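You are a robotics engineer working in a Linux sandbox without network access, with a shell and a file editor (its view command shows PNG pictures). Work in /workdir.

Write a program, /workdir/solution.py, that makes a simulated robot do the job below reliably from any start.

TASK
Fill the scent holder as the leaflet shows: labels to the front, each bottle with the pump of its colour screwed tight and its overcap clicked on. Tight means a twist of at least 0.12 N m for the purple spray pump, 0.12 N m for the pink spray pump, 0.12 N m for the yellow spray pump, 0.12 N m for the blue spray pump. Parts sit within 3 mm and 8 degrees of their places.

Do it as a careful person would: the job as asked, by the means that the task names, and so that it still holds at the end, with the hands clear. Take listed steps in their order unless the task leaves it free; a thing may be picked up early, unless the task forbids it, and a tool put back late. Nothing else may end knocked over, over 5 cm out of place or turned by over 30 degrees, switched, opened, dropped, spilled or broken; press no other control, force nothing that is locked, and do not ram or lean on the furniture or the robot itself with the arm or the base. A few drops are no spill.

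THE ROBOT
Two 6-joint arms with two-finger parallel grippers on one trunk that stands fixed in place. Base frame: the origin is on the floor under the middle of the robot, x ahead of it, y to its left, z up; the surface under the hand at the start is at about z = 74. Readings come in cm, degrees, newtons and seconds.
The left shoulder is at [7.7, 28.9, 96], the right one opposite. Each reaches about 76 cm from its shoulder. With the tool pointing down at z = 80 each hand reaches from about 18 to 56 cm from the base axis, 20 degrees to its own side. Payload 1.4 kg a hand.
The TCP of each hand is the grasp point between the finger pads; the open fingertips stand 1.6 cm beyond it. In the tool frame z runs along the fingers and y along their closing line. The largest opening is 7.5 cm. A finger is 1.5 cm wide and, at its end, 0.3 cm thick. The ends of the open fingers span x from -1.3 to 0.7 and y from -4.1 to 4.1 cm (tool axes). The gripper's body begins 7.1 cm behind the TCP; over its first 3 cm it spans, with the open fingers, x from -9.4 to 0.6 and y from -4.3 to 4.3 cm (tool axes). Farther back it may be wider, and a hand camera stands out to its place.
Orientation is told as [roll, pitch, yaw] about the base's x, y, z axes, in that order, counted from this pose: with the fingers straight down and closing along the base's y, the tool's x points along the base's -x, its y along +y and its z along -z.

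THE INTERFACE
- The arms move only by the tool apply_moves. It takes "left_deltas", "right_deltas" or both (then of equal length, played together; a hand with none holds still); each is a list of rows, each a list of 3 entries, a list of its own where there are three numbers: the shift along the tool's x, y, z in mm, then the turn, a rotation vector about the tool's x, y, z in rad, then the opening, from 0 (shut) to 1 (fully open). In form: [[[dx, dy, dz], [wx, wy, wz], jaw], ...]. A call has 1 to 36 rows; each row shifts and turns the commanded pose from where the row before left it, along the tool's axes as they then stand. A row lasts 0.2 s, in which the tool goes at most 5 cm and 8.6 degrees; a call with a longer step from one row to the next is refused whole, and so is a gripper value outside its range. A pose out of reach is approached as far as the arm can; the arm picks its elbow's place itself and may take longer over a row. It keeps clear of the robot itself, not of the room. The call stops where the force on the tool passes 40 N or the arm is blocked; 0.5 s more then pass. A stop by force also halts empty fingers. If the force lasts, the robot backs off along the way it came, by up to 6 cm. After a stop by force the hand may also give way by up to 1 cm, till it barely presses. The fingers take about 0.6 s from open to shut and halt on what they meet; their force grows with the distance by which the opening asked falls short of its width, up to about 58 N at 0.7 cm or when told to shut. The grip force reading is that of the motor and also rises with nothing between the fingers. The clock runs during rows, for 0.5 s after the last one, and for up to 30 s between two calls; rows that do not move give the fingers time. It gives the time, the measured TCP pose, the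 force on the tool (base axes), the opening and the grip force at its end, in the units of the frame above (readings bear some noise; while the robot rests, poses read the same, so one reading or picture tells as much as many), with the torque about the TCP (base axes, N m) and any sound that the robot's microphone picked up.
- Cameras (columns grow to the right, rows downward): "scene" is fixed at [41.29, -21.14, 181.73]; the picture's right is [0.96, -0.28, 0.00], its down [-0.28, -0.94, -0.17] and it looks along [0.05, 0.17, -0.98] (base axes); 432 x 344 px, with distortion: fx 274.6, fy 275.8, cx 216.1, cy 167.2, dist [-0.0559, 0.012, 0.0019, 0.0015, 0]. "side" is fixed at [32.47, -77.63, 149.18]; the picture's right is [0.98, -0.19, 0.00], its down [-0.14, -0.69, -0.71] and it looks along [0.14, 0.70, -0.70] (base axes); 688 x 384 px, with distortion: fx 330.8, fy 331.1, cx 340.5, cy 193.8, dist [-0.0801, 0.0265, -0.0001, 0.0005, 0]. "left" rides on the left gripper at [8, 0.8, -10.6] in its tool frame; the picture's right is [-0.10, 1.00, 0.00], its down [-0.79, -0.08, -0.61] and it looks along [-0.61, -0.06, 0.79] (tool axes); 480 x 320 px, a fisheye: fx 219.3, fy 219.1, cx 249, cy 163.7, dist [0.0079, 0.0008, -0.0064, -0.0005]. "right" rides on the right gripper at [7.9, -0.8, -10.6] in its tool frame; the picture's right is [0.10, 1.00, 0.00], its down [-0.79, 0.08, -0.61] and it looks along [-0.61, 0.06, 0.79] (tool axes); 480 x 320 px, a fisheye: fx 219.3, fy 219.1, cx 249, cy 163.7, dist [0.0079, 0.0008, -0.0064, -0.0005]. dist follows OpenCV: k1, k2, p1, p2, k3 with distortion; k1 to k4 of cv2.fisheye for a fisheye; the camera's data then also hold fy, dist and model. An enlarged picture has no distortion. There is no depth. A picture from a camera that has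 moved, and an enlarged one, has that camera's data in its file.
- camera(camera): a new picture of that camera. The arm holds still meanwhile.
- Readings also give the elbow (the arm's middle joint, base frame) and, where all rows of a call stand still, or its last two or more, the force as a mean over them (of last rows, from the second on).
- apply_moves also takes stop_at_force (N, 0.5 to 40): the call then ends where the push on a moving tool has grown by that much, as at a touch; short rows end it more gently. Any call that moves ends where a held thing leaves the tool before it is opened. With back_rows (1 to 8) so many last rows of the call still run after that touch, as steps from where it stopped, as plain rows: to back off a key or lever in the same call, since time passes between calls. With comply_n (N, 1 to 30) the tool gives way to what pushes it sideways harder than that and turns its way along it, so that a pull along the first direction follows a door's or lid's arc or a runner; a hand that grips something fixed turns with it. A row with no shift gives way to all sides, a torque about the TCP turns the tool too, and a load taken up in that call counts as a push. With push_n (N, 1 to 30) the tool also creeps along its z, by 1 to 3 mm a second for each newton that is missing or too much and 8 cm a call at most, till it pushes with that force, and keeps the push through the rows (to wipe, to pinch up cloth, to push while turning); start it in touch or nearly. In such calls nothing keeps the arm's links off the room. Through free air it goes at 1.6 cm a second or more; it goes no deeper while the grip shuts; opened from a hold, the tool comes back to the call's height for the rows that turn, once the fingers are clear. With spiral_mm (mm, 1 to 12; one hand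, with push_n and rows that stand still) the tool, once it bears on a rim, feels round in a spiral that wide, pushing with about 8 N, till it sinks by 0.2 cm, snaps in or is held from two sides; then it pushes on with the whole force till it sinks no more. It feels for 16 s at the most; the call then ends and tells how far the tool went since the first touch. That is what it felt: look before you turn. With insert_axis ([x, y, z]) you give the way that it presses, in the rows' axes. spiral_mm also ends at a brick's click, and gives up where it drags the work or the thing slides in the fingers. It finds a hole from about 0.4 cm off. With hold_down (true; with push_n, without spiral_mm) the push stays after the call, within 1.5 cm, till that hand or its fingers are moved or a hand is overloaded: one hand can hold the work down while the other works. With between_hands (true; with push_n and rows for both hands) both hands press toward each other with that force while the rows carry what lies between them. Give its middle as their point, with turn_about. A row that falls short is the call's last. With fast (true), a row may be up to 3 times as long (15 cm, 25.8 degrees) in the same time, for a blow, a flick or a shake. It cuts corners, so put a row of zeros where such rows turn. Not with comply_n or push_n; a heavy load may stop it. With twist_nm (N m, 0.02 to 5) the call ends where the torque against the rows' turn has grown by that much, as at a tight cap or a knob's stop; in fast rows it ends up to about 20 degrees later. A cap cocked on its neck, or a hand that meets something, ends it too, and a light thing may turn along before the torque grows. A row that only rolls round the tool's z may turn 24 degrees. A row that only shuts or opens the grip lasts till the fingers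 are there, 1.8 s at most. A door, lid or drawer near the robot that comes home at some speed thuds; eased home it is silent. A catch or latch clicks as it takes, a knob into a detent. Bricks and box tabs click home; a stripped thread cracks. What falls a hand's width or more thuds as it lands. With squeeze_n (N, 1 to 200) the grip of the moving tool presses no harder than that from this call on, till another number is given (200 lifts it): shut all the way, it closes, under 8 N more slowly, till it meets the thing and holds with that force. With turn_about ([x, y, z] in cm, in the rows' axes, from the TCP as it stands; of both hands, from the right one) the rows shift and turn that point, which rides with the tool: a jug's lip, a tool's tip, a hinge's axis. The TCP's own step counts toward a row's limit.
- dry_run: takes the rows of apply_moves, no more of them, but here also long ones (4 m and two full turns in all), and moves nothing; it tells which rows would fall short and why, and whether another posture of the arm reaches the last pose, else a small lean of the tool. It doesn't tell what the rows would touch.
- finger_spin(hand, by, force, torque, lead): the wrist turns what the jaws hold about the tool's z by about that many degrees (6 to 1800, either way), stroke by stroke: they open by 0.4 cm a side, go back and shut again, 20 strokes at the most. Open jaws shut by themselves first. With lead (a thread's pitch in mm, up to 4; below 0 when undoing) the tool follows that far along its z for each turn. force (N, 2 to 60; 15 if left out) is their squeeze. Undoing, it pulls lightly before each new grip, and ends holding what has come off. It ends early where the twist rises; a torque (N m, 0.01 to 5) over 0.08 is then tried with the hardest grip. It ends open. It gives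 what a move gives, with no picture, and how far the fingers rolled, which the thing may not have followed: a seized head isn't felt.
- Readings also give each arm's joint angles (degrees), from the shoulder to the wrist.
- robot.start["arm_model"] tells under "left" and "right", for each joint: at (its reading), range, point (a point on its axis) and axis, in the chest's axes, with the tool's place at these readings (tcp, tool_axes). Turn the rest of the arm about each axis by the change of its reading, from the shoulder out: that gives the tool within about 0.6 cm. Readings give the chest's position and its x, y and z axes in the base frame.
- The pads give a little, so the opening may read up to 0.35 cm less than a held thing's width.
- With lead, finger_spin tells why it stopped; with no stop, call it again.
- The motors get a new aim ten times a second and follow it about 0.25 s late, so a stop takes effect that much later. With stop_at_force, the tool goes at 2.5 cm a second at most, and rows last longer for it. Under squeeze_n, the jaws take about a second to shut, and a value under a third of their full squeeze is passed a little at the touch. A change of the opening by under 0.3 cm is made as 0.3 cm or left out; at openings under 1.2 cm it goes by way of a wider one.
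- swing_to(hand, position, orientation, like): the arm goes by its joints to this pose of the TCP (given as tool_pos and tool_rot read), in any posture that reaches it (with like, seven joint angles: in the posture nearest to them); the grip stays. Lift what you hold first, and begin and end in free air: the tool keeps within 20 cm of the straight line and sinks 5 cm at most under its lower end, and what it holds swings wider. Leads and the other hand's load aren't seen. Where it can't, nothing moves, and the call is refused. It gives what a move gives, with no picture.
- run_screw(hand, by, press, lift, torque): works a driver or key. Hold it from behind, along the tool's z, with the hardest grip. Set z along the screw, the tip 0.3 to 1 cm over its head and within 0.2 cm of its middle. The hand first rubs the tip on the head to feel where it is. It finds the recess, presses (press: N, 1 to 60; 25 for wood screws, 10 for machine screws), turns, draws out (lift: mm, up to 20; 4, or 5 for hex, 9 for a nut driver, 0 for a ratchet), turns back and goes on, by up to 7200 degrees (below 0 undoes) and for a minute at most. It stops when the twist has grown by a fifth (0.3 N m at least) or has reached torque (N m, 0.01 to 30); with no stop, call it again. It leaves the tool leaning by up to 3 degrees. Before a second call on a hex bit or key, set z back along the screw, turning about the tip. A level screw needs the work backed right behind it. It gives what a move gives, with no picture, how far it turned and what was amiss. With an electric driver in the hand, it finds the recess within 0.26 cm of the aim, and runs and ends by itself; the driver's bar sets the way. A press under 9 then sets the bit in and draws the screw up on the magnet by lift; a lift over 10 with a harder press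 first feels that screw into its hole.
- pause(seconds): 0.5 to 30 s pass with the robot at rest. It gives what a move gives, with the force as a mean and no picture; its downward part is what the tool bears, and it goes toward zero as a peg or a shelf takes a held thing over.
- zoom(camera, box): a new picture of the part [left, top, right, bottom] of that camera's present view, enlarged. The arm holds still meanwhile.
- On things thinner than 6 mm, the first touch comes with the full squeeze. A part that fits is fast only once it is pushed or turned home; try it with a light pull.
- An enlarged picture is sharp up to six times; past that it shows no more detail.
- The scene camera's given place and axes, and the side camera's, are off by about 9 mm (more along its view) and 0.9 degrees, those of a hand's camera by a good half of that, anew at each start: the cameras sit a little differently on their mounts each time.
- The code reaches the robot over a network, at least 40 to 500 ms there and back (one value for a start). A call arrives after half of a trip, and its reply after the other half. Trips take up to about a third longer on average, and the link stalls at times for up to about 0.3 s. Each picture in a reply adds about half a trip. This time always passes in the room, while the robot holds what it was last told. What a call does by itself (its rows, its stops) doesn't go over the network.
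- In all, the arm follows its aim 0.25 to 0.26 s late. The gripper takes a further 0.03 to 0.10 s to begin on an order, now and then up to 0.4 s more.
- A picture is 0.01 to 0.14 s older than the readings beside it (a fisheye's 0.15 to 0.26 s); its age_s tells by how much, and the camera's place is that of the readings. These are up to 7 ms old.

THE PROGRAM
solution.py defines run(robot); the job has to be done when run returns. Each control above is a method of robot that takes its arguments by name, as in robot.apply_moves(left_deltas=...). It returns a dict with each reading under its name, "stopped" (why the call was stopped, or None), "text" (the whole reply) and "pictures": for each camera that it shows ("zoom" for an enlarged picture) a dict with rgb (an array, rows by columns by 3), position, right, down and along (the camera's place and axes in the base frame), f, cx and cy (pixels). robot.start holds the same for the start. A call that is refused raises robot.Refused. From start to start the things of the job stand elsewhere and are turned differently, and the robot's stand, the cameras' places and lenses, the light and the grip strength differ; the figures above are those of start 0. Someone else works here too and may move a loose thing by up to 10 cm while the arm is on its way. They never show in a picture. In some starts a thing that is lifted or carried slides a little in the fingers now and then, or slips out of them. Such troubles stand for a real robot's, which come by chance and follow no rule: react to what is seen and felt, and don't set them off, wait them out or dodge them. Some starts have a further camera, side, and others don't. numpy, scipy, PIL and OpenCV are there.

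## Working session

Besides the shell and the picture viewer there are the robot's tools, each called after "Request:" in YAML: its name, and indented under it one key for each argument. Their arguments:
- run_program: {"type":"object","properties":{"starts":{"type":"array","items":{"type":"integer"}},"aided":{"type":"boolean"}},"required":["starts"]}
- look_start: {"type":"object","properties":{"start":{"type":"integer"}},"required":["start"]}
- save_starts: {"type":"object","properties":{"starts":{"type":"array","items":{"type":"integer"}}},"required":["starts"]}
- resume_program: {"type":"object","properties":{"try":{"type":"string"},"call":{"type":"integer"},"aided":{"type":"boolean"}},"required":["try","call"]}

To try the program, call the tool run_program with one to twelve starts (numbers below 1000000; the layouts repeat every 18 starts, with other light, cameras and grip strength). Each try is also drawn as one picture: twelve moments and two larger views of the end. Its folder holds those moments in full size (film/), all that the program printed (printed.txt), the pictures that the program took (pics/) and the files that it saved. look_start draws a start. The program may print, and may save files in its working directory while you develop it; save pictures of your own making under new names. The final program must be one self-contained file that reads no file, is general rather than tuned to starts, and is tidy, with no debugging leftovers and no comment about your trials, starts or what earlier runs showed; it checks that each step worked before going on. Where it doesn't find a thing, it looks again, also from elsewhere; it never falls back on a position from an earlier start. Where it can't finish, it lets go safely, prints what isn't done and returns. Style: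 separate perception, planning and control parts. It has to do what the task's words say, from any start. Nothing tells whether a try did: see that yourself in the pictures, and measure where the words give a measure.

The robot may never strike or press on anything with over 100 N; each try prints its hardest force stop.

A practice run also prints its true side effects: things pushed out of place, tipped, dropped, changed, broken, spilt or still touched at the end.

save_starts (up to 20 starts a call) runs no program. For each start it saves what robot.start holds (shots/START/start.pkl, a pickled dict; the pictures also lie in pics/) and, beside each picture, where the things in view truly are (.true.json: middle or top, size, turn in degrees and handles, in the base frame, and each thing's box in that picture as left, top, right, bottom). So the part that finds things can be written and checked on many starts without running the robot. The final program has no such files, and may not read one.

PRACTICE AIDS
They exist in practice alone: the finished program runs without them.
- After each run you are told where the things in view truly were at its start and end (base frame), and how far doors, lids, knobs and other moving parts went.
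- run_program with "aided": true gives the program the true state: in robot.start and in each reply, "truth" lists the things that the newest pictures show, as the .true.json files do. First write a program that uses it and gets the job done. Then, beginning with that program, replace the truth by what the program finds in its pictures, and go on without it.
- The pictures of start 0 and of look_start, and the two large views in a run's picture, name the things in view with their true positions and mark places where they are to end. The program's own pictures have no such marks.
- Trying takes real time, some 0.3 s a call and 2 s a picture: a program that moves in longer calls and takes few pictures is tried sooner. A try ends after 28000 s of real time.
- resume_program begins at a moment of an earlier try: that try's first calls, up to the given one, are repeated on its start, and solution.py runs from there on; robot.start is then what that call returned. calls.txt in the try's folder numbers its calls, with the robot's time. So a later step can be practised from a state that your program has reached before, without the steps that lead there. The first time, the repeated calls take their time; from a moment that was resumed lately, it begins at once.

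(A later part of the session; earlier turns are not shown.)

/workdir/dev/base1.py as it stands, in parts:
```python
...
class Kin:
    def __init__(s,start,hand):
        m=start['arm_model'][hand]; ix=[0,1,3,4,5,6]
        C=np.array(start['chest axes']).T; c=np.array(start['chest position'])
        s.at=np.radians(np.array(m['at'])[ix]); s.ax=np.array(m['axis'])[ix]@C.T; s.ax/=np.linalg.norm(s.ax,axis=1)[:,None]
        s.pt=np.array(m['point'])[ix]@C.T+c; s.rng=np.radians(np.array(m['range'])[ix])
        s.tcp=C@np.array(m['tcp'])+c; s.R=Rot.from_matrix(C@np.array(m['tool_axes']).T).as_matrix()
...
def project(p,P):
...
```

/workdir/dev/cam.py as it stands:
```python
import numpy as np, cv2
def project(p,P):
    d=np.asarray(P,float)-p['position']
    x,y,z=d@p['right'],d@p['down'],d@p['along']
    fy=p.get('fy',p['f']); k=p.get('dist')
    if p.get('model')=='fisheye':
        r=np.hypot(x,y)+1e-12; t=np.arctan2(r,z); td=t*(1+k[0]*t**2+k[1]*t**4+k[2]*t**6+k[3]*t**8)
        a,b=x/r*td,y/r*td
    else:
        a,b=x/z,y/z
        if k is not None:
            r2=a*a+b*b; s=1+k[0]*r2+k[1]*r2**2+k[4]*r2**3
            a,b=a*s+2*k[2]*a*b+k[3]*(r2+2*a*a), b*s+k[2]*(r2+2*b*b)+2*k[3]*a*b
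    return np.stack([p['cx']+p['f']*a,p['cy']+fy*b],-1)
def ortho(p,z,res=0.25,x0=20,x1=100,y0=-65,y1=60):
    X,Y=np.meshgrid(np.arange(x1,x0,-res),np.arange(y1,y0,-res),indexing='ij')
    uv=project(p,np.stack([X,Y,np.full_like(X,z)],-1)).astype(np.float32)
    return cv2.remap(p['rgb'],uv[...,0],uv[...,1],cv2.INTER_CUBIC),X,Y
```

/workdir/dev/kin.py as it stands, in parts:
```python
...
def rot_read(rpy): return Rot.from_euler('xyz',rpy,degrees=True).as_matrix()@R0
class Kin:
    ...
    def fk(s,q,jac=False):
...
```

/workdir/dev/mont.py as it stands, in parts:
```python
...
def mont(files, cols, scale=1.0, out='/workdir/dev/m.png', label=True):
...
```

```bash
mkdir -p /workdir/dev/src; cd /workdir/dev; cat > vis.py <<'E'
import cv2, numpy as np
from scipy.spatial import ConvexHull
from scipy.spatial.transform import Rotation as Rot
HUES={'purple':(270,22,0.2),'pink':(345,16,0.2),'yellow':(48.5,8,0.45),'blue':(211,9,0.42),'wood':(25,13,0.3),'pine':(32,9,0.35)}
def pose(R=None,p=(0,0,0)):
    T=np.eye(4); T[:3,3]=p
    if R is not None: T[:3,:3]=R
    return T
def inv(T): return pose(T[:3,:3].T,-T[:3,:3].T@T[:3,3])
def app(T,P): return np.asarray(P)@T[:3,:3].T+T[:3,3]
def rz(d): return Rot.from_euler('z',d,degrees=True).as_matrix()
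def twist(x): return pose(Rot.from_rotvec(x[3:]).as_matrix(),x[:3])
def untwist(T): return np.r_[T[:3,3],Rot.from_matrix(T[:3,:3]).as_rotvec()]
class Solid:
    def __init__(s,pts,paint,facing=None):
        s.pts=np.asarray(pts,float);s.paint=paint;s.facing=None if facing is None else np.array(facing,float);s._pl=None
    @property
    def planes(s):
        if s._pl is None: s._pl=np.unique(ConvexHull(s.pts).equations.round(4),axis=0)
        return s._pl
def ring(r,z,n=32):
    a=np.arange(n)*2*np.pi/n; return np.stack([r*np.cos(a),r*np.sin(a),np.full(n,z)],1)
def lathe(*prof,n=32): return np.vstack([ring(r,z,n) for r,z in prof])
def rsq(a,b,r,z,n=4):
    t=np.linspace(0,np.pi/2,n);o=[]
    for k,(sx,sy) in enumerate(((1,1),(-1,1),(-1,-1),(1,-1))):
        o.append(np.stack([sx*(a-r)+r*np.cos(t+k*np.pi/2),sy*(b-r)+r*np.sin(t+k*np.pi/2),np.full(n,z)],1))
    return np.vstack(o)
def rbox(a,b,z0,z1,r):
    t=np.linspace(0,np.pi/2,4)
    return np.vstack([rsq(a-r+r*np.sin(u),b-r+r*np.sin(u),r*np.sin(u)+1e-3,z) for u in t for z in (z0+r-r*np.cos(u),z1-r+r*np.cos(u))])
class Pic:
    def __init__(s,p,gain):
        s.raw=p['rgb'];s.f=p['f'];s.c=np.array([p['cx'],p['cy']])
        R=Rot.from_matrix(np.array([p['right'],p['down'],p['along']]).T).as_matrix(); s.T=pose(R,p['position'])
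        s.rgb=cv2.GaussianBlur(np.float32(p['rgb']*gain),(0,0),0.7); s.hsv=cv2.cvtColor(cv2.GaussianBlur(s.rgb,(0,0),0.8),cv2.COLOR_RGB2HSV);s.m={}
    def proj(s,P): return s.c+s.f*P[...,:2]/np.maximum(P[...,2:],0.5)
    def mask(s,paint):
        if paint not in s.m:
            h,sa,v=cv2.split(s.hsv); ramp=lambda x,w:np.clip(0.5+x/w,0,1)
            if paint in HUES:
                c,w,smin=HUES[paint]; m=ramp(w-abs((h-c+180)%360-180),w*0.6)*ramp(sa-smin,0.14)*ramp(v-0.07,0.05)
            elif paint=='white': m=ramp(0.17-sa,0.1)*ramp(v-0.3,0.1)
            elif paint=='dark': m=ramp(0.3-v,0.1)*ramp(0.3-sa,0.15)
            s.m[paint]=np.float32(m)
        return s.m[paint]
def blocked(solid,eye,P,margin=0.0):
    """entry parameter along eye->P (inf when missed); eye,P in the solid's frame"""
    pl=solid.planes; a=pl[:,:3]@eye+pl[:,3]-margin; b=(P-eye)@pl[:,:3].T
    with np.errstate(divide='ignore',invalid='ignore'): t=-a/b
    t0=np.where(b<0,t,-np.inf).max(1); t1=np.where(b>0,t,np.inf).min(1)
    return np.where((t0<t1)&(t1>0),t0,np.inf)
def outline(pic,shape,T,others=(),spacing=5,pad=3):
    """T: object in camera. returns list of dict per solid"""
    out=[];eye=inv(T)[:3,3];H,W=pic.rgb.shape[:2]
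    for k,so in enumerate(shape):
        if so.paint is None: continue
        if so.facing is not None:
            d=eye-so.pts.mean(0)
            if d@so.facing<0.15*np.linalg.norm(d): continue
        C=app(T,so.pts)
        if C[:,2].min()<1: 
            if C[:,2].max()<3 or so.facing is not None: continue
        uv=pic.proj(C); ix=cv2.convexHull(np.float32(uv),returnPoints=False).ravel(); jx=np.roll(ix,-1)
        e=uv[jx]-uv[ix]; L=np.linalg.norm(e,axis=1)+1e-9; cum=np.r_[0,np.cumsum(L)]
        sp=np.arange(spacing/2,cum[-1],max(spacing,cum[-1]/1500)); m=np.searchsorted(cum,sp)-1; t=(sp-cum[m])/L[m]
        za,zb=np.maximum(C[ix[m],2],.5),np.maximum(C[jx[m],2],.5); t=t*za/(t*za+(1-t)*zb)
        n=np.stack([e[m,1],-e[m,0]],1)/L[m,None]
        if ((uv[ix[m]]-uv[ix].mean(0))*n).sum()<0: n=-n
        P=so.pts[ix[m]]*(1-t[:,None])+so.pts[jx[m]]*t[:,None]; Pc=app(T,P); x=pic.proj(Pc)
        ok=(x[:,0]>4)&(x[:,0]<W-5)&(x[:,1]>4)&(x[:,1]<H-5)&(np.minimum(za,zb)>1)
        if not ok.any(): continue
        I=np.nonzero(ok)[0]; Pc=Pc[I]; keep=np.ones(len(I),bool)
        off=np.c_[n[I],np.zeros(len(I))]*Pc[:,2:]/pic.f*pad
        for sh,To,mg in [(shape,T,0.)]+list(others):
            Ti=inv(To)
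            for o in sh:
                if o is so and sh is shape and To is T or o.facing is not None: continue
                if so.facing is not None and sh is shape and To is T:
                    keep&=blocked(o,Ti[:3,3],app(Ti,Pc),-0.05)>0.995; continue
                a=blocked(o,Ti[:3,3],app(Ti,Pc+off),mg); b=blocked(o,Ti[:3,3],app(Ti,Pc-off),mg)
                keep&=(b>0.995)&((a==np.inf) if o.paint==so.paint else (a>0.99)|(sh is shape))
        I=I[keep]
        if len(I): out.append(dict(k=k,i=ix[m][I],j=jx[m][I],t=t[I],P=P[I],x=x[I],n=n[I],paint=so.paint))
    return out
def edges(pic,o,reach):
    step=0.5 if reach<=6 else 1.0; w=int(round(1/step))
    s=np.arange(-reach-6,reach+6.01,step); X=np.float32(o['x'][:,None]+o['n'][:,None]*s[None,:,None]); tg=np.float32(o['n'][:,None,::-1]*[1,-1])
    get=lambda im:sum(cv2.remap(im,(X+d*tg)[...,0],(X+d*tg)[...,1],cv2.INTER_LINEAR,borderMode=cv2.BORDER_REPLICATE) for d in (-1.2,0,1.2))/3
    I=get(pic.rgb); d=np.roll(I,-w,1)-np.roll(I,w,1); g=np.linalg.norm(d,axis=2)
    side=lambda m,sg:sum(np.roll(m,-sg*k*w,1) for k in (2,3,4))/3
    if o['paint']=='hole':
        v=I.sum(2); g=np.maximum(d.sum(2),0)/1.7; wt=np.clip((side(v,1)-side(v,-1))/(side(v,1)+.05)*4,0,1)
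    elif o['paint']=='any': wt=np.ones_like(g)
    else:
        m=get(pic.mask(o['paint'])); wt=np.clip(side(m,-1)-side(m,1),0,1)
    sc=np.sqrt(g)*wt*np.exp(-0.5*(s/(1.2*reach))**2)*(abs(s)<=reach)
    peak=(g>=np.roll(g,1,1))&(g>=np.roll(g,-1,1)); sc=sc*peak
    b=np.clip(sc.argmax(1),1,len(s)-2); r=np.arange(len(b)); a0,a1,a2=g[r,b-1],g[r,b],g[r,b+1]
    off=s[b]+step*np.clip(0.5*(a0-a2)/(a0-2*a1+a2-1e-9),-.5,.5)
    q=np.where(sc[r,b]>0,np.clip((a1-0.015)/0.04,0,1)*np.clip(wt[r,b]*2-0.3,0,1),0)
    return off,q
def fit(pic,shape,T0,sig,others=(),reaches=(24,12,6,3,3),centre=(0,0,0),start=None,Rs=None):
    """sig: 6 prior sigmas (cm, deg) in the object's frame about centre"""
    C=pose(p=centre); Wp=np.diag(1/np.r_[sig[:3],np.radians(sig[3:])]**2); T=T0.copy() if start is None else start.copy()
    info=np.zeros((6,6));O=[];score=0
    for reach in reaches:
        O=outline(pic,shape,T,others)
        if not O: return T,info,0,O
        for o in O: o['off'],o['q']=edges(pic,o,reach); o['y']=o['x']+o['n']*o['off'][:,None]
        P,n,y,q=(np.concatenate([o[k] for o in O]) for k in ('P','n','y','q'))
        for it in range(4):
            Pc=app(T,P); r=((y-pic.proj(Pc))*n).sum(1); sc=max(0.7,reach/(2+2*it))
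            w=q/(1+(r/sc)**2)**2/(sc*sc*6)
            g=np.c_[n,-(n*Pc[:,:2]).sum(1)/Pc[:,2]]*pic.f/Pc[:,2:]@T[:3,:3]; J=np.c_[g,np.cross(P-centre,g)]
            info=J.T@(J*w[:,None]); x0=untwist(inv(T0@C)@T@C)
            T=T@C@twist(np.linalg.solve(info+Wp,J.T@(w*r)-Wp@x0))@inv(C)
        r=((y-pic.proj(app(T,P)))*n).sum(1); score=(np.minimum(q*2,1)*(abs(r)<1.8)).mean()
    return T,info,score,O
def draw(pic,Os,flip=False):
    im=pic.raw[...,::-1].copy()
    for O in Os:
        for o in O:
            for x,f,q in zip(o['x'],o.get('off',o['x'][:,0]*0),o.get('q',o['x'][:,0]*0+1)):
                cv2.circle(im,tuple(int(round(v)) for v in x),0 if q>.3 and abs(f)<1.5 else 1,(0,255,0) if q>.3 and abs(f)<1.5 else (0,0,255),-1)
    return im[::-1,::-1] if flip else im
E
cat > shapes.py <<'E'
from vis import *
G=dict(bw=2.1,bh=8.0,br=0.35,nr=0.9,mr=0.62,lw=1.6,l0=2.6,l1=6.6,
 hl=14.8,hw=3.8,hh=2.6,hr=0.3,pp=7.0,pw=2.25,ql=2.9,q0=0.5,q1=2.1,
 cr=1.35,ch=1.5,cc=0.12,fr=0.9,fh=2.3,er=0.7,e0=2.75,kr=1.25,kc=0.12,
 sl=11.,sw=2.8,sh=7.4,sr=0.25)
ORDER=['purple','pink','yellow','blue']
def bottle(c,g=G):
    w=g['bw'];return [Solid(rbox(w,w,0,g['bh'],g['br']),c),Solid(lathe((g['nr'],g['bh']),(g['nr'],9.8)),c),Solid(ring(g['mr'],9.8),'hole',(0,0,1)),
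      Solid([[x,-w,z] for x in (-g['lw'],g['lw']) for z in (g['l0'],g['l1'])],'white',(0,-1,0))]
def holder(g=G):
    o=[Solid(np.vstack([rsq(g['hw'],g['hl'],g['hr'],z) for z in (0,g['hh'])]),'wood')]
    for k,c in enumerate(ORDER):
        y=(1.5-k)*g['pp']
        o.append(Solid([[a*g['pw'],y+b*g['pw'],g['hh']] for a in (-1,1) for b in (-1,1)],'hole',(0,0,1)))
        o.append(Solid([[-g['hw'],y+b*g['ql'],z] for z in (g['q0'],g['q1']) for b in (-1,1)],c,(-1,0,0)))
    return o
def pump(c,g=G):
    return [Solid(lathe((g['cr'],0),(g['cr'],g['ch']-g['cc']),(g['cr']-g['cc'],g['ch'])),c),Solid(lathe((g['fr'],g['ch']),(g['fr'],g['fh']),n=16),None),Solid(lathe((g['er'],g['e0']),(g['er'],3.92),(g['er']-.08,4.0)),'any')]
def cap(c,g=G): return [Solid(lathe((g['kr'],0),(g['kr'],3-g['kc']),(g['kr']-g['kc'],3)),c)]
def stand(g=G): return [Solid(np.vstack([rsq(g['sl'],g['sw'],g['sr'],z) for z in (0,g['sh'])]),'pine')]
def thing(t,g=G):
    n=t['name'];c=n.split()[0];x,y,z=t['centre']
    if 'bottle' in n: return bottle(c,g),pose(rz(t['yaw']),(x,y,74))
    if 'overcap' in n: return cap(c,g),pose(None,(x,y,74))
    if 'stand' in n: return stand(g),pose(rz(t['yaw']),(x,y,74))
    if 'pump' in n: return pump(c,g),pose(None,(x,y,81.4))
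def gain_of(start,cam):
    from cam import project
    p=start['pictures'][cam]
    X,Y=np.meshgrid(np.arange(28,62,1.),np.arange(-50,50,1.))
    uv=project(p,np.stack([X,Y,X*0+74],-1)).reshape(-1,2).round().astype(int);H,W=p['rgb'].shape[:2]
    uv=uv[(uv[:,0]>0)&(uv[:,0]<W)&(uv[:,1]>0)&(uv[:,1]<H)]
    c=p['rgb'][uv[:,1],uv[:,0]].astype(float); c=c[c.sum(1)>np.percentile(c.sum(1),45)]
    return np.array([.66,.64,.54])/np.median(c,0)
E
cat > t1.py <<'E'
from shapes import *; import pickle; from mont import mont
from scipy.optimize import least_squares
np.set_printoptions(precision=2,suppress=True,linewidth=170)
ims=[];res={}
for run in ('007_start7','007_start12'):
    D=pickle.load(open(f'../runs/{run}/log.pkl','rb')); TR={t['name']:t for t in D['start']['truth']}
    for cam in ('scene','side'):
        if cam not in D['start']['pictures']: continue
        gain=gain_of(D['start'],cam); obs=[]
        for l in D['log']:
            if l.get('cam')==cam and l['tag'] in TR and 'leaf' not in l['tag']:
                pic=Pic(l['r']['pictures']['zoom'],gain); sh,Tw=thing(TR[l['tag']]); T0=inv(pic.T)@Tw
                T,_,sc,O=fit(pic,sh,T0,[2,2,.05,.5,.5,2],reaches=(40,40,24,12,6,3))
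                ctr=np.array([0,0,sh[0].pts[:,2].mean()]); obs.append((app(Tw,ctr),app(T,ctr),sc)); Tc=pic.T
                if run=='007_start7' and cam=='side' and l['tag'][0]=='y' : ims.append(draw(pic,[O])[:,150:530])
        A=np.array([o[0] for o in obs if o[2]>.5]);B=np.array([o[1] for o in obs if o[2]>.5])
        def f(x):
            C=app(inv(Tc@twist(x)),A); return np.r_[((C[:,:2]/C[:,2:]-B[:,:2]/B[:,2:])*B[:,2:]).ravel()/.04,x[:3]/1,x[3:]/.016]
        r=least_squares(f,np.zeros(6),loss='soft_l1'); print(run,cam,np.array([o[2] for o in obs]),r.x[:3],np.degrees(r.x[3:]),np.std(r.fun[:-6])*.04)
        res[run,cam]=Tc@twist(r.x)
    for l in D['log']:
        if l['tag']=='holder':
            pic=Pic(l['r']['pictures']['zoom'],gain_of(D['start'],'scene')); Tc=res[run,'scene']
            T,_,sc,O=fit(pic,holder(),inv(Tc)@pose(None,(47,-2.5 if '7_start7' in run else 3,74)),[2,2,.01,.1,.1,1],reaches=(40,40,24,12,6,3)); print((Tc@T)[:3,3],sc)
    ims.append(draw(pic,[O]))
pickle.dump(res,open('camtrue.pkl','wb'))
mont(ims,5)
E
time python3 t1.py
```

```text
007_start7 scene [0.68 0.52 0.46 0.54 0.82 0.61 0.93 0.76 0.95 1.   0.84 0.66] [-0.26 -1.7   0.01] [-0.79 -0.24  0.22] 0.04488977921249172
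007_start7 side [0.54 0.42 0.43 0.58 0.68 0.7  0.77 0.73 0.87 0.9  0.6  0.48] [-0.59 -0.21 -0.63] [-0.14 -0.41  0.09] 0.021583138572683166
[48.15 -1.14 74.  ] 0.4224624
[48.16 -0.92 74.  ] 0.45690313
[48.15 -1.15 74.  ] 0.4641025
[48.19 -0.9  74.  ] 0.44325355
007_start12 scene [0.67 0.63 0.81 0.98 0.67 0.66 0.86 0.79 0.94 0.96 0.71 0.7 ] [-0.2  -0.26  1.54] [ 0.07 -0.22 -0.3 ] 0.028285784399498266
007_start12 side [0.39 0.05 0.31 0.41 0.74 0.99 1.   1.   0.79 1.   0.84 0.97] [ 0.22 -0.28 -0.31] [-0.32 -0.13 -0.16] 0.01679814450544853
[47.94  3.61 74.  ] 0.3903392
[47.94  3.83 74.  ] 0.35556412
[47.96  3.83 74.  ] 0.3709226
[47.95  4.06 74.  ] 0.3611596
real	0m3.161s
user	0m2.438s
sys	0m0.440s
```

View /workdir/dev/m.png

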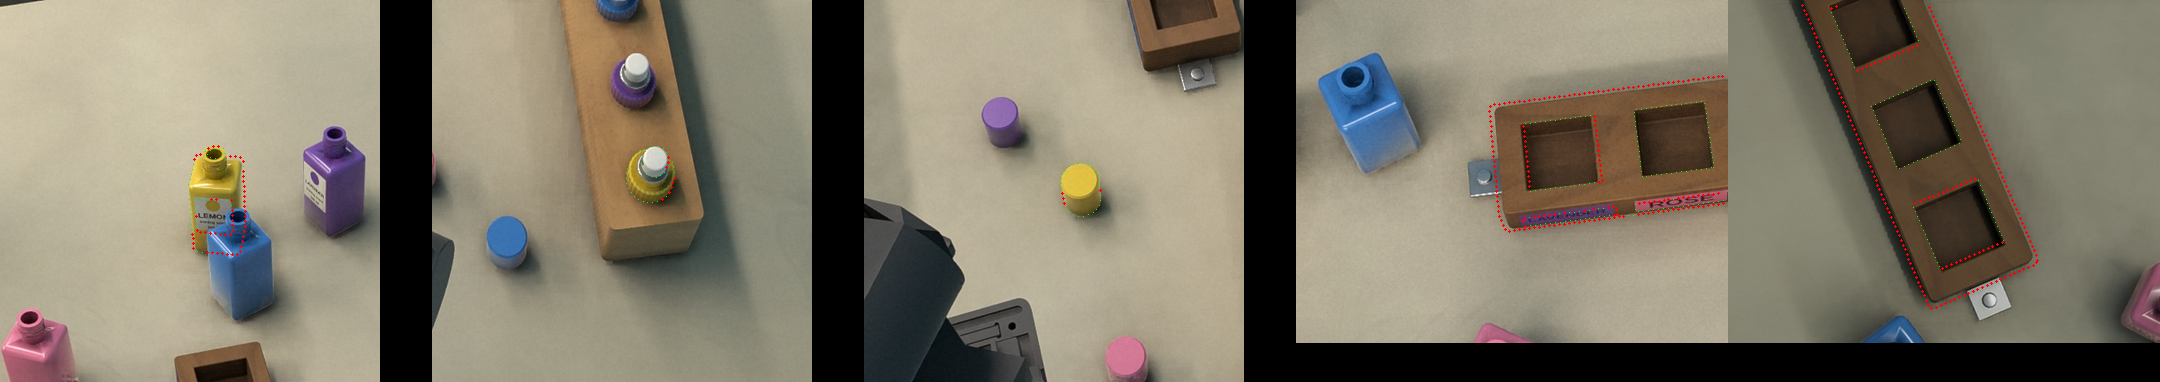

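```bash
cd /workdir/dev; cat > shapefit.py <<'E'
from shapes import *; import pickle; from mont import mont
from scipy.optimize import least_squares
np.set_printoptions(precision=3,suppress=True,linewidth=170)
def shapefit(items,names,g,reaches=(12,8,6,4,3,3),ps=0.5):
    """items: dict(pic,make(g),T0,sig,T,others)"""
    g0=dict(g)
    for reach in reaches:
        H=np.eye(len(names))/ps**2; b=np.array([g0[n]-g[n] for n in names])/ps**2; back=[]
        for it in items:
            pic=it['pic'];sh=it['make'](g);T=it['T'];O=outline(pic,sh,T,it.get('others',()));it['O']=O
            if not O: back.append(None); continue
            for o in O: o['off'],o['q']=edges(pic,o,reach)
            P,n,r,q=(np.concatenate([o[k] for o in O]) for k in ('P','n','off','q')); it['sc']=((abs(r)<1.5)*(q>.3)).mean()
            sc=max(.7,reach/3);w=q/(1+(r/sc)**2)**2/(sc*sc*6);Pc=app(T,P)
            gg=np.c_[n,-(n*Pc[:,:2]).sum(1)/Pc[:,2]]*pic.f/Pc[:,2:]@T[:3,:3]; J=np.c_[gg,np.cross(P,gg)]
            Js=[]
            for nm in names:
                s2=it['make']({**g,nm:g[nm]+1e-3}); P2=np.concatenate([s2[o['k']].pts[o['i']]*(1-o['t'][:,None])+s2[o['k']].pts[o['j']]*o['t'][:,None] for o in O]); Js.append(((P2-P)*gg).sum(1)/1e-3)
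            Js=np.array(Js).T; Wp=np.diag(1/np.r_[it['sig'][:3],np.radians(it['sig'][3:])]**2)
            A=np.linalg.inv(J.T@(J*w[:,None])+Wp);B=J.T@(Js*w[:,None]);bp=J.T@(w*r)-Wp@untwist(inv(it['T0'])@T)
            H+=Js.T@(Js*w[:,None])-B.T@A@B; b+=Js.T@(w*r)-B.T@A@bp; back.append((A,B,bp))
        d=np.linalg.solve(H,b)
        for it,k in zip(items,back):
            if k: it['T']=it['T']@twist(k[0]@(k[2]-k[1]@d))
        for n,x in zip(names,d): g[n]+=x
    print({n:'%.3f+-%.3f'%(g[n],s) for n,s in zip(names,np.sqrt(np.diag(np.linalg.inv(H))))},np.array([it.get('sc',0) for it in items]).round(2))
E
cat > t2.py <<'E'
from shapefit import *
CT=pickle.load(open('camtrue.pkl','rb')); g=dict(G,hl=14.5,hw=3.5,bh=7.9)
HP={'007_start7':(48.16,-1.03,74),'007_start12':(47.95,3.83,74)}
items=[]
for run in HP:
    D=pickle.load(open(f'../runs/{run}/log.pkl','rb'))
    for l in D['log']:
        if l['tag']=='holder' or l.get('cam')=='side' and l['tag'] in('pink overcap','blue scent bottle','pink spray pump','purple overcap'):
            pic=Pic(l['r']['pictures']['zoom'],gain_of(D['start'],l['cam'])); T0=inv(CT[run,l['cam']])@pose(None,HP[run])
            items.append(dict(pic=pic,make=holder,T0=T0,T=T0,sig=[.1,.1,.03,.1,.1,.1]))
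shapefit(items,['hl','hw','hh','pp','pw','ql','q0','q1'],g)
D=pickle.load(open(f'../runs/008_start7/log.pkl','rb')); TR={t['name']:t for t in D['start']['truth']}
for l in D['log']:
    if l['tag']=='holder':
        pic=Pic(l['r']['pictures']['zoom'],gain_of(D['start'],l['cam'])); T0=inv(pic.T)@pose(None,HP['007_start7'])
        T,_,sc,O=fit(pic,holder(g),T0,[1.5,1.5,1.5,4,4,4],reaches=(40,30,24,12,6,3)); print(round(sc,2),end=' ')
        if sc>.55: items.append(dict(pic=pic,make=holder,T0=T,T=T,sig=[1,1,1,3,3,3]))
shapefit(items,['hl','hw','hh','pp','pw','ql','q0','q1','hr'],g,reaches=(6,4,3,3))
ims=[draw(items[-3]['pic'],[items[-3]['O']],1)]
def grab(tags,name,sig=[1.5,1.5,1.5,3,3,3]):
    out=[]
    for l in D['log']:
        if l['tag'] in tags:
            pic=Pic(l['r']['pictures']['zoom'],gain_of(D['start'],l['cam'])); t=TR[name]; sh,Tw=thing(t,g); T0=inv(pic.T)@Tw
            best=max((fit(pic,sh,T0,sig,reaches=(40,30,24,12,6,3),start=pose(None,(dx,dy,0))@T0) for dx in(-1,0,1) for dy in (-1,0,1)),key=lambda r:r[2])
            out.append(dict(pic=pic,make=lambda g,t=t:thing(t,g)[0],T0=best[0],T=best[0],sig=sig))
    return out
it=grab(['bottle','neck'],'yellow scent bottle'); shapefit(it,['bh','br','nr','mr','lw','l0','l1'],g); ims+=[draw(i['pic'],[i['O']],1) for i in it]
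it=grab(['pump','pump2'],'blue spray pump'); shapefit(it,['ch','cc','er','e0'],g); ims+=[draw(it[0]['pic'],[it[0]['O']],1)]
it=grab(['cap'],'yellow overcap'); shapefit(it,['kr','kc'],g); ims+=[draw(it[0]['pic'],[it[0]['O']],1)]
mont(ims,3)
E
time python3 t2.py
```

```text
{'hl': '14.613+-0.017', 'hw': '3.597+-0.007', 'hh': '2.821+-0.038', 'pp': '7.206+-0.008', 'pw': '2.226+-0.005', 'ql': '2.914+-0.027', 'q0': '0.299+-0.060', 'q1': '2.341+-0.054'} [1.   0.87 0.84 0.   0.84 0.83 0.85 0.83 0.33 0.72 0.98 0.86 0.99 1.   1.   1.  ]
0.88 0.81 0.87 1.0 0.93 0.97 0.81 0.73 0.86 {'hl': '14.602+-0.015', 'hw': '3.598+-0.006', 'hh': '2.868+-0.020', 'pp': '7.204+-0.007', 'pw': '2.222+-0.004', 'ql': '2.912+-0.013', 'q0': '0.381+-0.020', 'q1': '2.390+-0.021', 'hr': '0.402+-0.048'} [1.   0.88 0.9  0.   0.84 0.83 0.86 0.85 0.34 0.72 1.   0.85 1.   1.   1.   0.99 0.87 0.82 0.87 1.   0.91 0.96 0.81 0.73 0.81]
{'bh': '7.773+-0.053', 'br': '0.441+-0.068', 'nr': '0.964+-0.015', 'mr': '0.676+-0.017', 'lw': '1.600+-0.500', 'l0': '2.600+-0.500', 'l1': '6.627+-0.078'} [0.64 0.39 0.59]
{'ch': '1.470+-0.064', 'cc': '0.075+-0.073', 'er': '0.701+-0.008', 'e0': '2.780+-0.012'} [0.76 0.8 ]
{'kr': '1.236+-0.017', 'kc': '0.113+-0.050'} [0.91]
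real	0m4.675s
user	0m4.427s
sys	0m0.377s
```

View /workdir/dev/m.png

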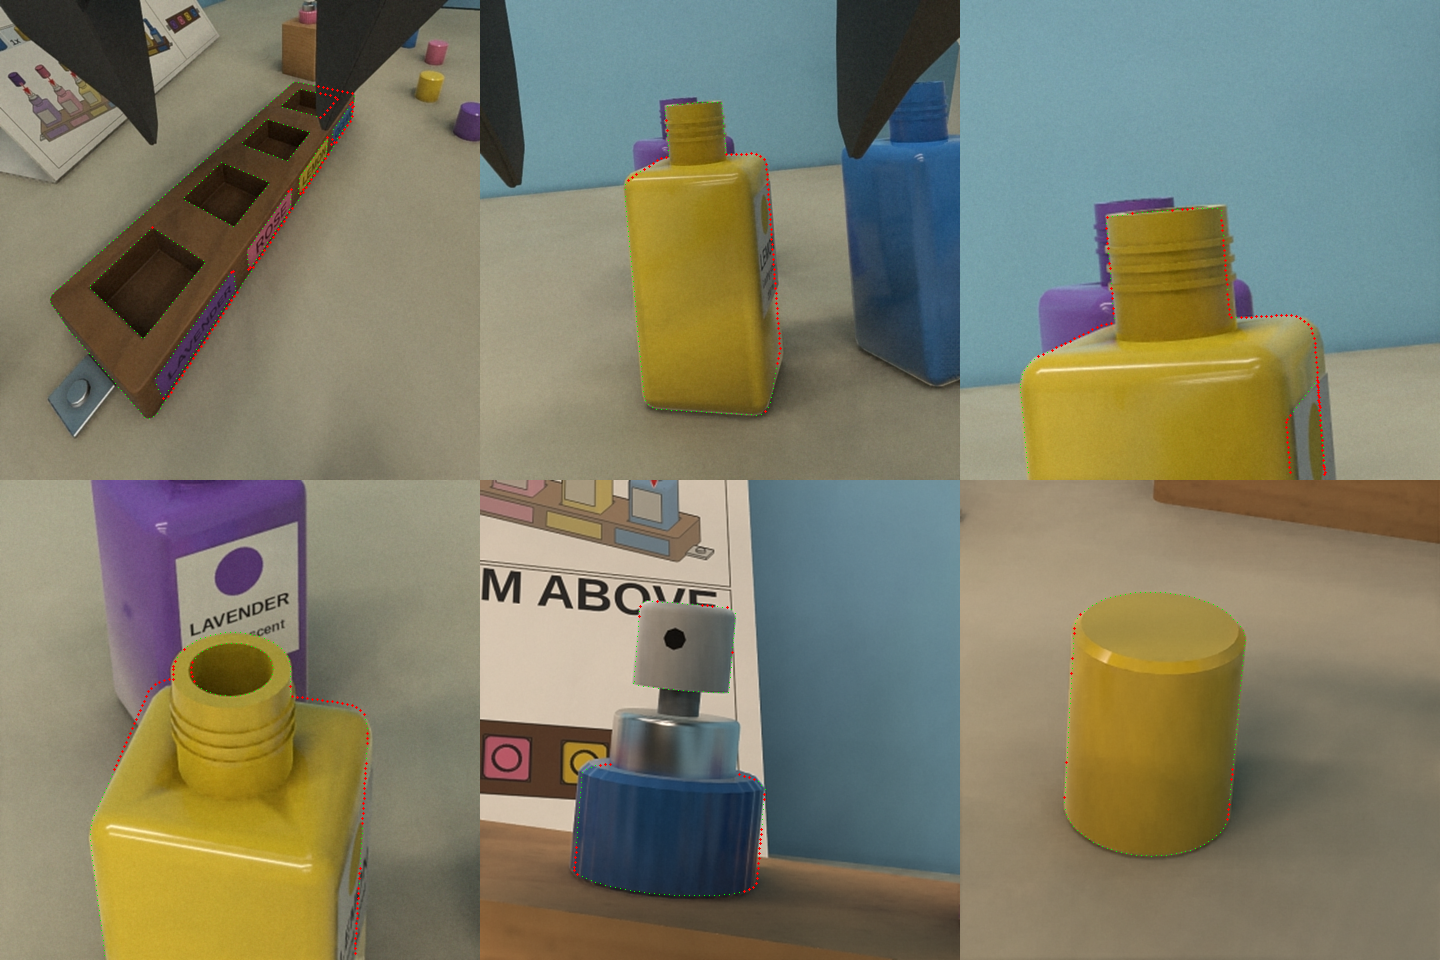

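```bash
cd /workdir/dev; python3 - <<'E'
import re
s=open('vis.py').read()
s=s.replace("""m=get(pic.mask(o['paint'])); wt=np.clip(side(m,-1)-side(m,1),0,1)""","""m=get(pic.mask(o['paint'])); ins=side(m,-1); k=int(min(o['rim'],8)*w)
        if k>1: ins=0.4*ins+0.6*maximum_filter1d(ins,k,axis=1,origin=(k-1)//2)
        wt=np.clip(ins*1.3,0,1)*(1-0.85*side(m,1))""")
s=s.replace("s=np.arange(-reach-6,reach+6.01,step)","s=np.arange(-reach-13,reach+6.01,step)")
s=s.replace("n=n[I],paint=so.paint)","n=n[I],paint=so.paint,rim=0.2*pic.f/Pc[:,2].mean())")
s=s.replace("import cv2, numpy as np","import cv2, numpy as np\nfrom scipy.ndimage import maximum_filter1d")
s=s.replace("'yellow':(48.5,8,0.45)","'yellow':(48.5,9,0.38)").replace("'purple':(270,22,0.2),'pink':(345,16,0.2)","'purple':(272,28,0.16),'pink':(345,20,0.18)")
open('vis.py','w').write(s)
s=open('shapes.py').read()
s=s.replace("bh=8.0,br=0.35,nr=0.9,mr=0.62","bh=7.8,br=0.45,nr=0.97,mr=0.68").replace("hl=14.8,hw=3.8,hh=2.6,hr=0.3,pp=7.0,pw=2.25,ql=2.9,q0=0.5,q1=2.1","hl=14.6,hw=3.6,hh=2.87,hr=0.4,pp=7.2,pw=2.22,ql=2.91,q0=0.38,q1=2.39").replace("e0=2.75","e0=2.78")
open('shapes.py','w').write(s)
E
sed -i 's/g=dict(G,hl=14.5,hw=3.5,bh=7.9)/g=dict(G)/' t2.py; python3 t2.py | tail -6
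cat > t3.py <<'E'
from shapefit import *
from kin import Kin,rot_read
from cam import project
HP={'007_start7':(48.16,-1.03,74),'007_start12':(47.95,3.83,74)}
out=[]
for run in HP:
    D=pickle.load(open(f'../runs/{run}/log.pkl','rb')); TR=[t for t in D['start']['truth'] if 'leaf' not in t['name']]
    for l in D['log']:
        if l['tag']!='view': continue
        h=l['cam'];p=l['r']['pictures'][h]
        # re-project the fisheye picture onto a pinhole aimed at the holder
        Rc=np.array([p['right'],p['down'],p['along']]).T; z=np.array(HP[run])+[0,0,2]-p['position']; z/=np.linalg.norm(z); x=np.cross(Rc[:,1],z);x/=np.linalg.norm(x);Rv=np.c_[x,np.cross(z,x),z]
        u,v=np.meshgrid(np.arange(640)-320.,np.arange(640)-320.); uv=np.float32(project(p,p['position']+np.stack([u,v,u*0+300],-1)@Rv.T))
        pic=Pic(dict(rgb=cv2.remap(p['rgb'],uv[...,0],uv[...,1],cv2.INTER_CUBIC),f=300,cx=320,cy=320,position=p['position'],right=Rv[:,0],down=Rv[:,1],along=Rv[:,2]),gain_of(D['start'],h))
        sh=holder(); 
        for t in TR:
            s2,Tw=thing(t); M=inv(pose(None,HP[run]))@Tw; sh+=[Solid(app(M,o.pts),o.paint,None if o.facing is None else M[:3,:3]@o.facing) for o in s2[:1]]
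        T0=inv(pic.T)@pose(None,HP[run])
        T,info,sc,O=fit(pic,sh,T0,[1.5,1.5,1.5,4,4,4],reaches=(30,24,12,6,3,3))
        E=pose(None,HP[run])@inv(T)@inv(pic.T) # read -> true, world
        r=l['r'];tp=np.array(r[h+'_tool_pos']);Rt=rot_read(r[h+'_tool_rot']);w=np.degrees(untwist(E)[3:])
        q=np.array(r[h+'_joint angles'])[[0,1,3,4,5,6]]
        print(run[4:],h[0],'%.2f'%sc,q.round().astype(int),'dp',(app(E,tp)-tp).round(2),'w',w.round(1),'wtool',(Rt.T@w).round(1))
        out.append(dict(run=run,h=h,sc=sc,q=np.radians(q),E=E,info=info,T=T,picT=pic.T,tool=pose(Rt,tp),K=Kin(D['start'],h)))
pickle.dump(out,open('kinerr.pkl','wb'))
E
python3 t3.py | sed 's/  */ /g' | head -42
```

```text
{'hl': '14.617+-0.017', 'hw': '3.599+-0.007', 'hh': '2.826+-0.038', 'pp': '7.206+-0.008', 'pw': '2.226+-0.005', 'ql': '2.912+-0.025', 'q0': '-0.098+-0.056', 'q1': '2.357+-0.053'} [1.   0.99 0.98 0.   0.87 0.87 0.87 0.88 0.33 0.73 0.98 0.86 0.97 1.   1.   1.  ]
0.89 0.85 0.88 0.93 0.92 0.96 0.81 0.74 0.85 {'hl': '14.605+-0.015', 'hw': '3.599+-0.006', 'hh': '2.868+-0.020', 'pp': '7.205+-0.007', 'pw': '2.222+-0.004', 'ql': '2.912+-0.013', 'q0': '-0.011+-0.022', 'q1': '2.391+-0.020', 'hr': '0.406+-0.047'} [1.   0.98 0.98 0.   0.87 0.87 0.87 0.88 0.34 0.73 1.   0.87 0.98 1.   1.   1.   0.89 0.84 0.88 0.93 0.92 0.96 0.8  0.74 0.84]
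{'bh': '7.766+-0.030', 'br': '0.451+-0.049', 'nr': '0.997+-0.010', 'mr': '0.704+-0.011', 'lw': '1.600+-0.500', 'l0': '2.600+-0.500', 'l1': '6.600+-0.500'} [0.73 0.68 0.84]
{'ch': '1.500+-0.052', 'cc': '0.041+-0.084', 'er': '0.702+-0.007', 'e0': '2.781+-0.011'} [0.82 0.93]
{'kr': '1.241+-0.015', 'kc': '0.130+-0.042'} [0.93]Traceback (most recent call last):
  File "/workdir/dev/t3.py", line 21, in <module>
    r=l['r'];tp=np.array(r[h+'_tool_pos']);Rt=rot_read(r[h+'_tool_rot']);w=np.degrees(untwist(E)[3:])
                         ~^^^^^^^^^^^^^^^
KeyError: 'left_tool_pos'
```

```bash
cd /workdir/dev; sed -i "s/rim=0.2\*pic.f\/Pc\[:,2\].mean()/rim=0.2*pic.f\/Pc[:,2].mean()*(so.facing is None and so.paint not in ('wood','pine'))/" vis.py; sed -i 's/br=0.45,nr=0.97,mr=0.68/br=0.45,nr=1.0,mr=0.7/; s/cc=0.12,fr/cc=0.1,fr/' shapes.py
sed -i "s/        if l\['tag'\]!='view': continue/        if l['tag']=='move': r=l['r']\n        if l['tag']!='view': continue/; s/r=l\['r'\];tp=/tp=/" t3.py; python3 t3.py | sed 's/  */ /g' | head -42
```

```text
start7 l 0.64 [27 16 90 74 90 26] dp [ 0.01 -0.6 -0.31] w [-0.6 -3. -0.4] wtool [ 0.6 -3. 0.4]
start7 l 0.58 [37 23 87 70 90 -6] dp [-0.08 -0.77 -0.52] w [-1.3 -2.7 -0.1] wtool [-0.9 -2.8 0.1]
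start7 l 0.54 [30 18 96 67 90 73] dp [-0.03 -0.65 -0.25] w [-0.3 -2.6 -0.7] wtool [ 2. -1.7 0.7]
start7 l 0.32 [ 30 11 105 66 90 117] dp [ 0.03 -0.6 0.06] w [-0. -2.1 -0.5] wtool [ 2.1 -0.1 0.5]
start7 l 0.47 [ 39 27 84 70 90 -52] dp [-0.18 -0.8 -0.26] w [-1.2 -2. -0.1] wtool [-2. -1.2 0.1]
start7 l 0.62 [35 23 88 55 90 2] dp [-0.18 -0.86 -0.25] w [-1. -2.8 -0.8] wtool [-0.5 -2.9 1. ]
start7 l 0.70 [ 37 25 87 48 103 32] dp [ 0.04 -0.56 -0.08] w [-0.7 -2.6 -0.6] wtool [ 0.8 -2.6 0.3]
start7 l 0.62 [38 28 84 38 92 3] dp [ 0.07 -0.59 -0.01] w [-0.8 -2.5 -0.3] wtool [-0.5 -2.5 0.6]
start7 l 0.27 [42 30 87 17 91 2] dp [-0.11 -0.61 0.24] w [-0.7 -2.5 -0.2] wtool [-0.6 -2.4 0.9]
start7 l 0.75 [ 44 29 90 31 114 34] dp [-0.08 -0.64 -0.1 ] w [-0.5 -2.6 -0.5] wtool [ 0.6 -2.6 0.1]
start7 l 0.48 [ 31 25 90 36 69 -35] dp [-0.12 -0.74 0.1 ] w [-1. -2.4 -0.6] wtool [-1.3 -1.8 1.6]
start7 l 0.67 [ 48 10 115 17 96 8] dp [-0.19 -0.7 0.04] w [-1.1 -2.6 -0.6] wtool [-0.2 -2.7 0.9]
start7 l 0.78 [ 53 18 97 52 105 49] dp [-0.14 -0.89 -0.23] w [-1. -2.3 -0.4] wtool [ 1. -2.3 0.1]
start7 l 0.77 [ 18 1 111 48 89 -3] dp [ 0.05 -0.58 0.25] w [-0.3 -2.9 -0.4] wtool [-0.6 -2.8 0.7]
start7 r 0.58 [27 16 90 74 89 26] dp [-0.08 -0.41 0.17] w [ 0.2 -1. 1.9] wtool [-0.2 -1. -1.9]
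start7 r 0.66 [37 23 88 70 90 -7] dp [ 0.5 -0.15 0.07] w [ 0.1 -0.7 1.7] wtool [ 0.4 -0.6 -1.7]
start7 r 0.55 [30 18 96 67 90 74] dp [-0.5 -0.23 0.03] w [ 0.6 -0.8 2.2] wtool [-1. -0.2 -2.2]
start7 r 0.43 [ 30 11 105 65 90 117] dp [-0.66 0.22 0.22] w [ 0.6 -0.8 1.8] wtool [-0.8 0.5 -1.8]
start7 r 0.43 [ 39 27 83 70 90 -52] dp [0.69 0.2 0.02] w [ 0.4 -1.1 2.1] wtool [ 1.1 -0.3 -2.1]
start7 r 0.61 [35 24 88 55 90 2] dp [ 0.26 -0.19 0.11] w [-0.3 -0.9 2.2] wtool [ 0.2 -0.5 -2.3]
start7 r 0.69 [ 37 25 87 47 103 32] dp [-0.04 -0.59 0.2 ] w [-0.5 -0.6 1.8] wtool [-0.3 -0.5 -1.9]
start7 r 0.54 [38 28 84 38 92 3] dp [ 0.38 -0.56 0.34] w [-0.9 -1. 1.5] wtool [ 0.4 -0.3 -2. ]
start7 r 0.20 [42 29 88 17 91 1] dp [ 0.39 -0.65 0.33] w [-1.1 -1.5 1.4] wtool [ 0.2 -0.4 -2.3]
start7 r 0.72 [ 44 29 90 30 115 34] dp [-0.16 -0.53 0.1 ] w [-1.2 -0.5 1.5] wtool [ 0. -0.5 -2. ]
start7 r 0.48 [ 31 25 90 36 69 -35] dp [ 0.65 -0.16 0.39] w [-0.5 -1.7 2. ] wtool [ 0.3 -0.1 -2.7]
start7 r 0.60 [ 48 10 115 17 96 8] dp [ 0.17 -0.44 0.2 ] w [-1.2 -1.4 1.6] wtool [ 0.4 -0.4 -2.4]
start7 r 0.77 [ 53 18 96 52 105 49] dp [-0.15 -0.52 0.1 ] w [-0.2 -0.5 2. ] wtool [-0.5 -0.5 -2. ]
start7 r 0.72 [ 19 1 111 48 89 -2] dp [ 0.18 -0.41 0.13] w [-0.6 -1.3 1.9] wtool [ 0.3 -1. -2.1]
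start12 l 0.69 [27 16 90 73 90 26] dp [-0.13 0.4 -0.36] w [2.5 0.1 0.2] wtool [-2.5 0.2 -0.2]
start12 l 0.55 [37 23 87 70 90 -7] dp [ 0.03 0.53 -0.37] w [ 2.7 -0.4 0.5] wtool [-2.2 1.6 -0.5]
start12 l 0.53 [30 18 96 67 90 74] dp [-0.34 0.2 -0.72] w [ 2.6 0. -0.2] wtool [-1.9 -1.8 0.1]
start12 l 0.35 [ 30 11 105 65 90 117] dp [ 0.14 0.37 -0.41] w [ 2.2 1.2 -0.1] wtool [-1.3 -2.1 0.1]
start12 l 0.39 [ 39 28 83 70 90 -52] dp [ 0.16 0.59 -0.53] w [ 2.5 -0.5 0.3] wtool [-0.5 2.5 -0.4]
start12 l 0.60 [35 24 88 55 90 2] dp [-0.15 0.42 -0.84] w [ 2.4 -0.1 0.1] wtool [-2. 1.2 0.4]
start12 l 0.68 [ 37 25 87 47 103 32] dp [-0.08 0.48 -0.72] w [ 2.6 -0.1 0.9] wtool [-2.7 0. 0.3]
start12 l 0.52 [39 29 84 38 92 3] dp [ 0.03 0.57 -0.85] w [ 2.6 -0.2 1.2] wtool [-2.6 1.4 0. ]
start12 l 0.05 [43 29 88 17 91 2] dp [ 0.32 -0.09 -0.78] w [0.8 1.2 0.2] wtool [-0.1 1.4 -0.3]
start12 l 0.71 [ 44 29 90 31 115 34] dp [ 0.08 0.61 -1. ] w [ 2.5 -0.2 0.8] wtool [-2.5 -0. 0.9]
start12 l 0.44 [ 31 25 90 36 69 -35] dp [ 0.01 0.28 -0.88] w [2.4 0.5 0.9] wtool [-0.7 2.4 -0.5]
start12 l 0.66 [ 48 10 115 17 96 8] dp [ 0.19 0.48 -1.22] w [ 2.6 -0.3 1.2] wtool [-2.5 1.4 0.4]
start12 l 0.65 [ 53 18 96 52 105 49] dp [ 0.22 0.65 -0.88] w [ 2.7 -0.9 0.7] wtool [-2.8 -0.8 0.3]
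start12 l 0.65 [ 19 1 111 48 90 -2] dp [-0.19 0.33 -0.67] w [2.1 0.7 0.6] wtool [-1.8 1.4 -0. ]
```

```bash
cd /workdir/dev; cat > t4.py <<'E'
from shapefit import *
from kin import Kin
O=pickle.load(open('kinerr.pkl','rb'))
for run in ('007_start7','007_start12'):
  for h in ('left','right'):
    M=[o for o in O if o['run']==run and o['h']==h and o['sc']>.3];K=M[0]['K']
    def tool(q): p,R=K.fk(q); return pose(R,p)
    for model in ('off','off+sag','off+sag+base'):
        def f(x,raw=False):
            r=[]
            for o in M:
                p,R,J,P=K.fk(o['q'],True); g=(J[2]*0.5+np.r_[0,np.hypot(*(P[3]-P[1])[:2]),np.hypot(*(P[3]-P[2])[:2]),0,0,0]*0)/25
                q=o['q']+x[:6]-('sag' in model)*x[12:18]*g
                Tt=twist(x[18:24]*('base' in model))@tool(q)@inv(tool(o['q']))@o['tool']; cam=Tt@twist(x[6:12])@inv(o['tool'])@o['picT']
                if raw:
                    Eo=o['E']@o['tool']; Em=Tt@twist(x[6:12]); r.append(np.r_[Eo[:3,3]-Em[:3,3],np.degrees(untwist(Eo@inv(Em))[3:])]); continue
                Tw=o['E']@o['picT']@o['T']; d=untwist(inv(o['T'])@inv(cam)@Tw)
                C=np.linalg.inv(o['info']+1e-6*np.eye(6))+np.diag([.03]*3+[.001]*3)**2; r.append(np.linalg.cholesky(np.linalg.inv(C)).T@d)
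            if raw: return np.array(r)
            return np.r_[np.concatenate(r),x[:6]/.035,x[6:9]/.35,x[9:12]/.006,x[12:18]/.01,x[18:21]/.3,x[21:]/.005]
        s=least_squares(f,np.zeros(24)); x=s.x
        print(run,h,model,'chi %.1f'%(2*s.cost),'res',f(x,1).std(0).round(2),'\n    dq',np.degrees(x[:6]).round(1),'he',x[6:9].round(2),np.degrees(x[9:12]).round(1),'sag',np.degrees(x[12:18]).round(1),'base',x[18:21].round(2))
E
python3 t4.py | sed 's/  */ /g'
```

```text
007_start7 left off chi 739.1 res [0.12 0.14 0.15 0.24 0.13 0.22] 
 dq [ 0.3 -0.2 0.5 -1.8 -0. -0.2] he [ 0.09 -0.15 -0.01] [-0.1 -0.9 0.1] sag [0. 0. 0. 0. 0. 0.] base [0. 0. 0.]
007_start7 left off+sag chi 548.4 res [0.08 0.13 0.14 0.15 0.19 0.25] 
 dq [ 0.5 -2.6 2. -2.3 0.1 -0.2] he [-0.02 -0.18 0.23] [-0.3 -0.6 0.1] sag [-0. 2. -1.1 0.7 -0.4 -0.1] base [0. 0. 0.]
007_start7 left off+sag+base chi 228.2 res [0.06 0.08 0.09 0.08 0.14 0.19] 
 dq [-0.3 -0.2 0.7 -2.9 -0.1 -0.6] he [ 0.01 -0.06 0.26] [ 0.1 -0.6 0. ] sag [-0. 0.7 0.1 0.1 -0.6 -0. ] base [0.18 0.51 0.09]
007_start7 right off chi 325.4 res [0.09 0.1 0.09 0.18 0.25 0.21] 
 dq [-0.2 -0.1 0.6 -1.1 -0.3 -2.3] he [ 0.04 -0.42 -0.41] [ 0.3 0.2 -0. ] sag [0. 0. 0. 0. 0. 0.] base [0. 0. 0.]
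007_start7 right off+sag chi 273.7 res [0.08 0.09 0.09 0.14 0.17 0.21] 
 dq [-0.1 -0.9 1.2 -1.2 -0.2 -2.2] he [ 0.02 -0.43 -0.25] [0.3 0.2 0. ] sag [ 0. 0.7 -0.8 1.3 -0.9 -0. ] base [0. 0. 0.]
007_start7 right off+sag+base chi 214.1 res [0.06 0.08 0.08 0.12 0.14 0.19] 
 dq [-0.4 -0.2 1.2 -1.8 -0.3 -2.3] he [ 0.03 -0.5 -0.17] [ 0.1 0.2 -0. ] sag [ 0. 0.3 -0.3 0.9 -0.6 -0. ] base [ 0.33 -0.3 0.16]
007_start12 left off chi 697.6 res [0.09 0.14 0.16 0.22 0.25 0.22] 
 dq [-0.1 1.5 -1. 1.3 1.6 -0. ] he [0.22 0.01 0.07] [-0.3 -0.2 -0. ] sag [0. 0. 0. 0. 0. 0.] base [0. 0. 0.]
007_start12 left off+sag chi 496.7 res [0.08 0.11 0.16 0.21 0.2 0.23] 
 dq [ 0. 1.4 -2.1 2. 1.7 0.1] he [0.26 0.02 0.5 ] [-0.2 -0.2 -0. ] sag [-0. -0.3 1.1 1.1 -1.1 -0.1] base [0. 0. 0.]
007_start12 left off+sag+base chi 330.7 res [0.09 0.11 0.14 0.21 0.27 0.23] 
 dq [-0.3 -0.5 1.2 0.5 1.4 0.4] he [0.28 0.08 0.36] [-0.1 -0.2 0. ] sag [-0. 0.4 0.3 0.6 -0.5 -0. ] base [ 0.98 0.47 -0.07]
007_start12 right off chi 828.9 res [0.12 0.21 0.19 0.35 0.46 0.28] 
 dq [-1.3 0.7 0.5 0.2 -0.9 1.3] he [ 0.12 0.26 -1.02] [-0.6 -0.4 0. ] sag [0. 0. 0. 0. 0. 0.] base [0. 0. 0.]
007_start12 right off+sag chi 724.4 res [0.12 0.17 0.19 0.28 0.38 0.29] 
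 dq [-1.2 -0.3 0.7 0.4 -0.7 1.5] he [ 0.09 0.22 -0.73] [-0.6 -0.3 0.1] sag [ 0. 0.6 -0.3 1.3 -1.3 -0. ] base [0. 0. 0.]
007_start12 right off+sag+base chi 359.5 res [0.09 0.12 0.14 0.22 0.3 0.27] 
 dq [-1.3 -0.4 2.4 -1. -1.5 1.9] he [ 0.14 0.28 -0.53] [-0.3 -0.2 0.1] sag [-0. 0.5 -0.2 1. -0.5 -0. ] base [ 1.73 -1.09 0.08]
```

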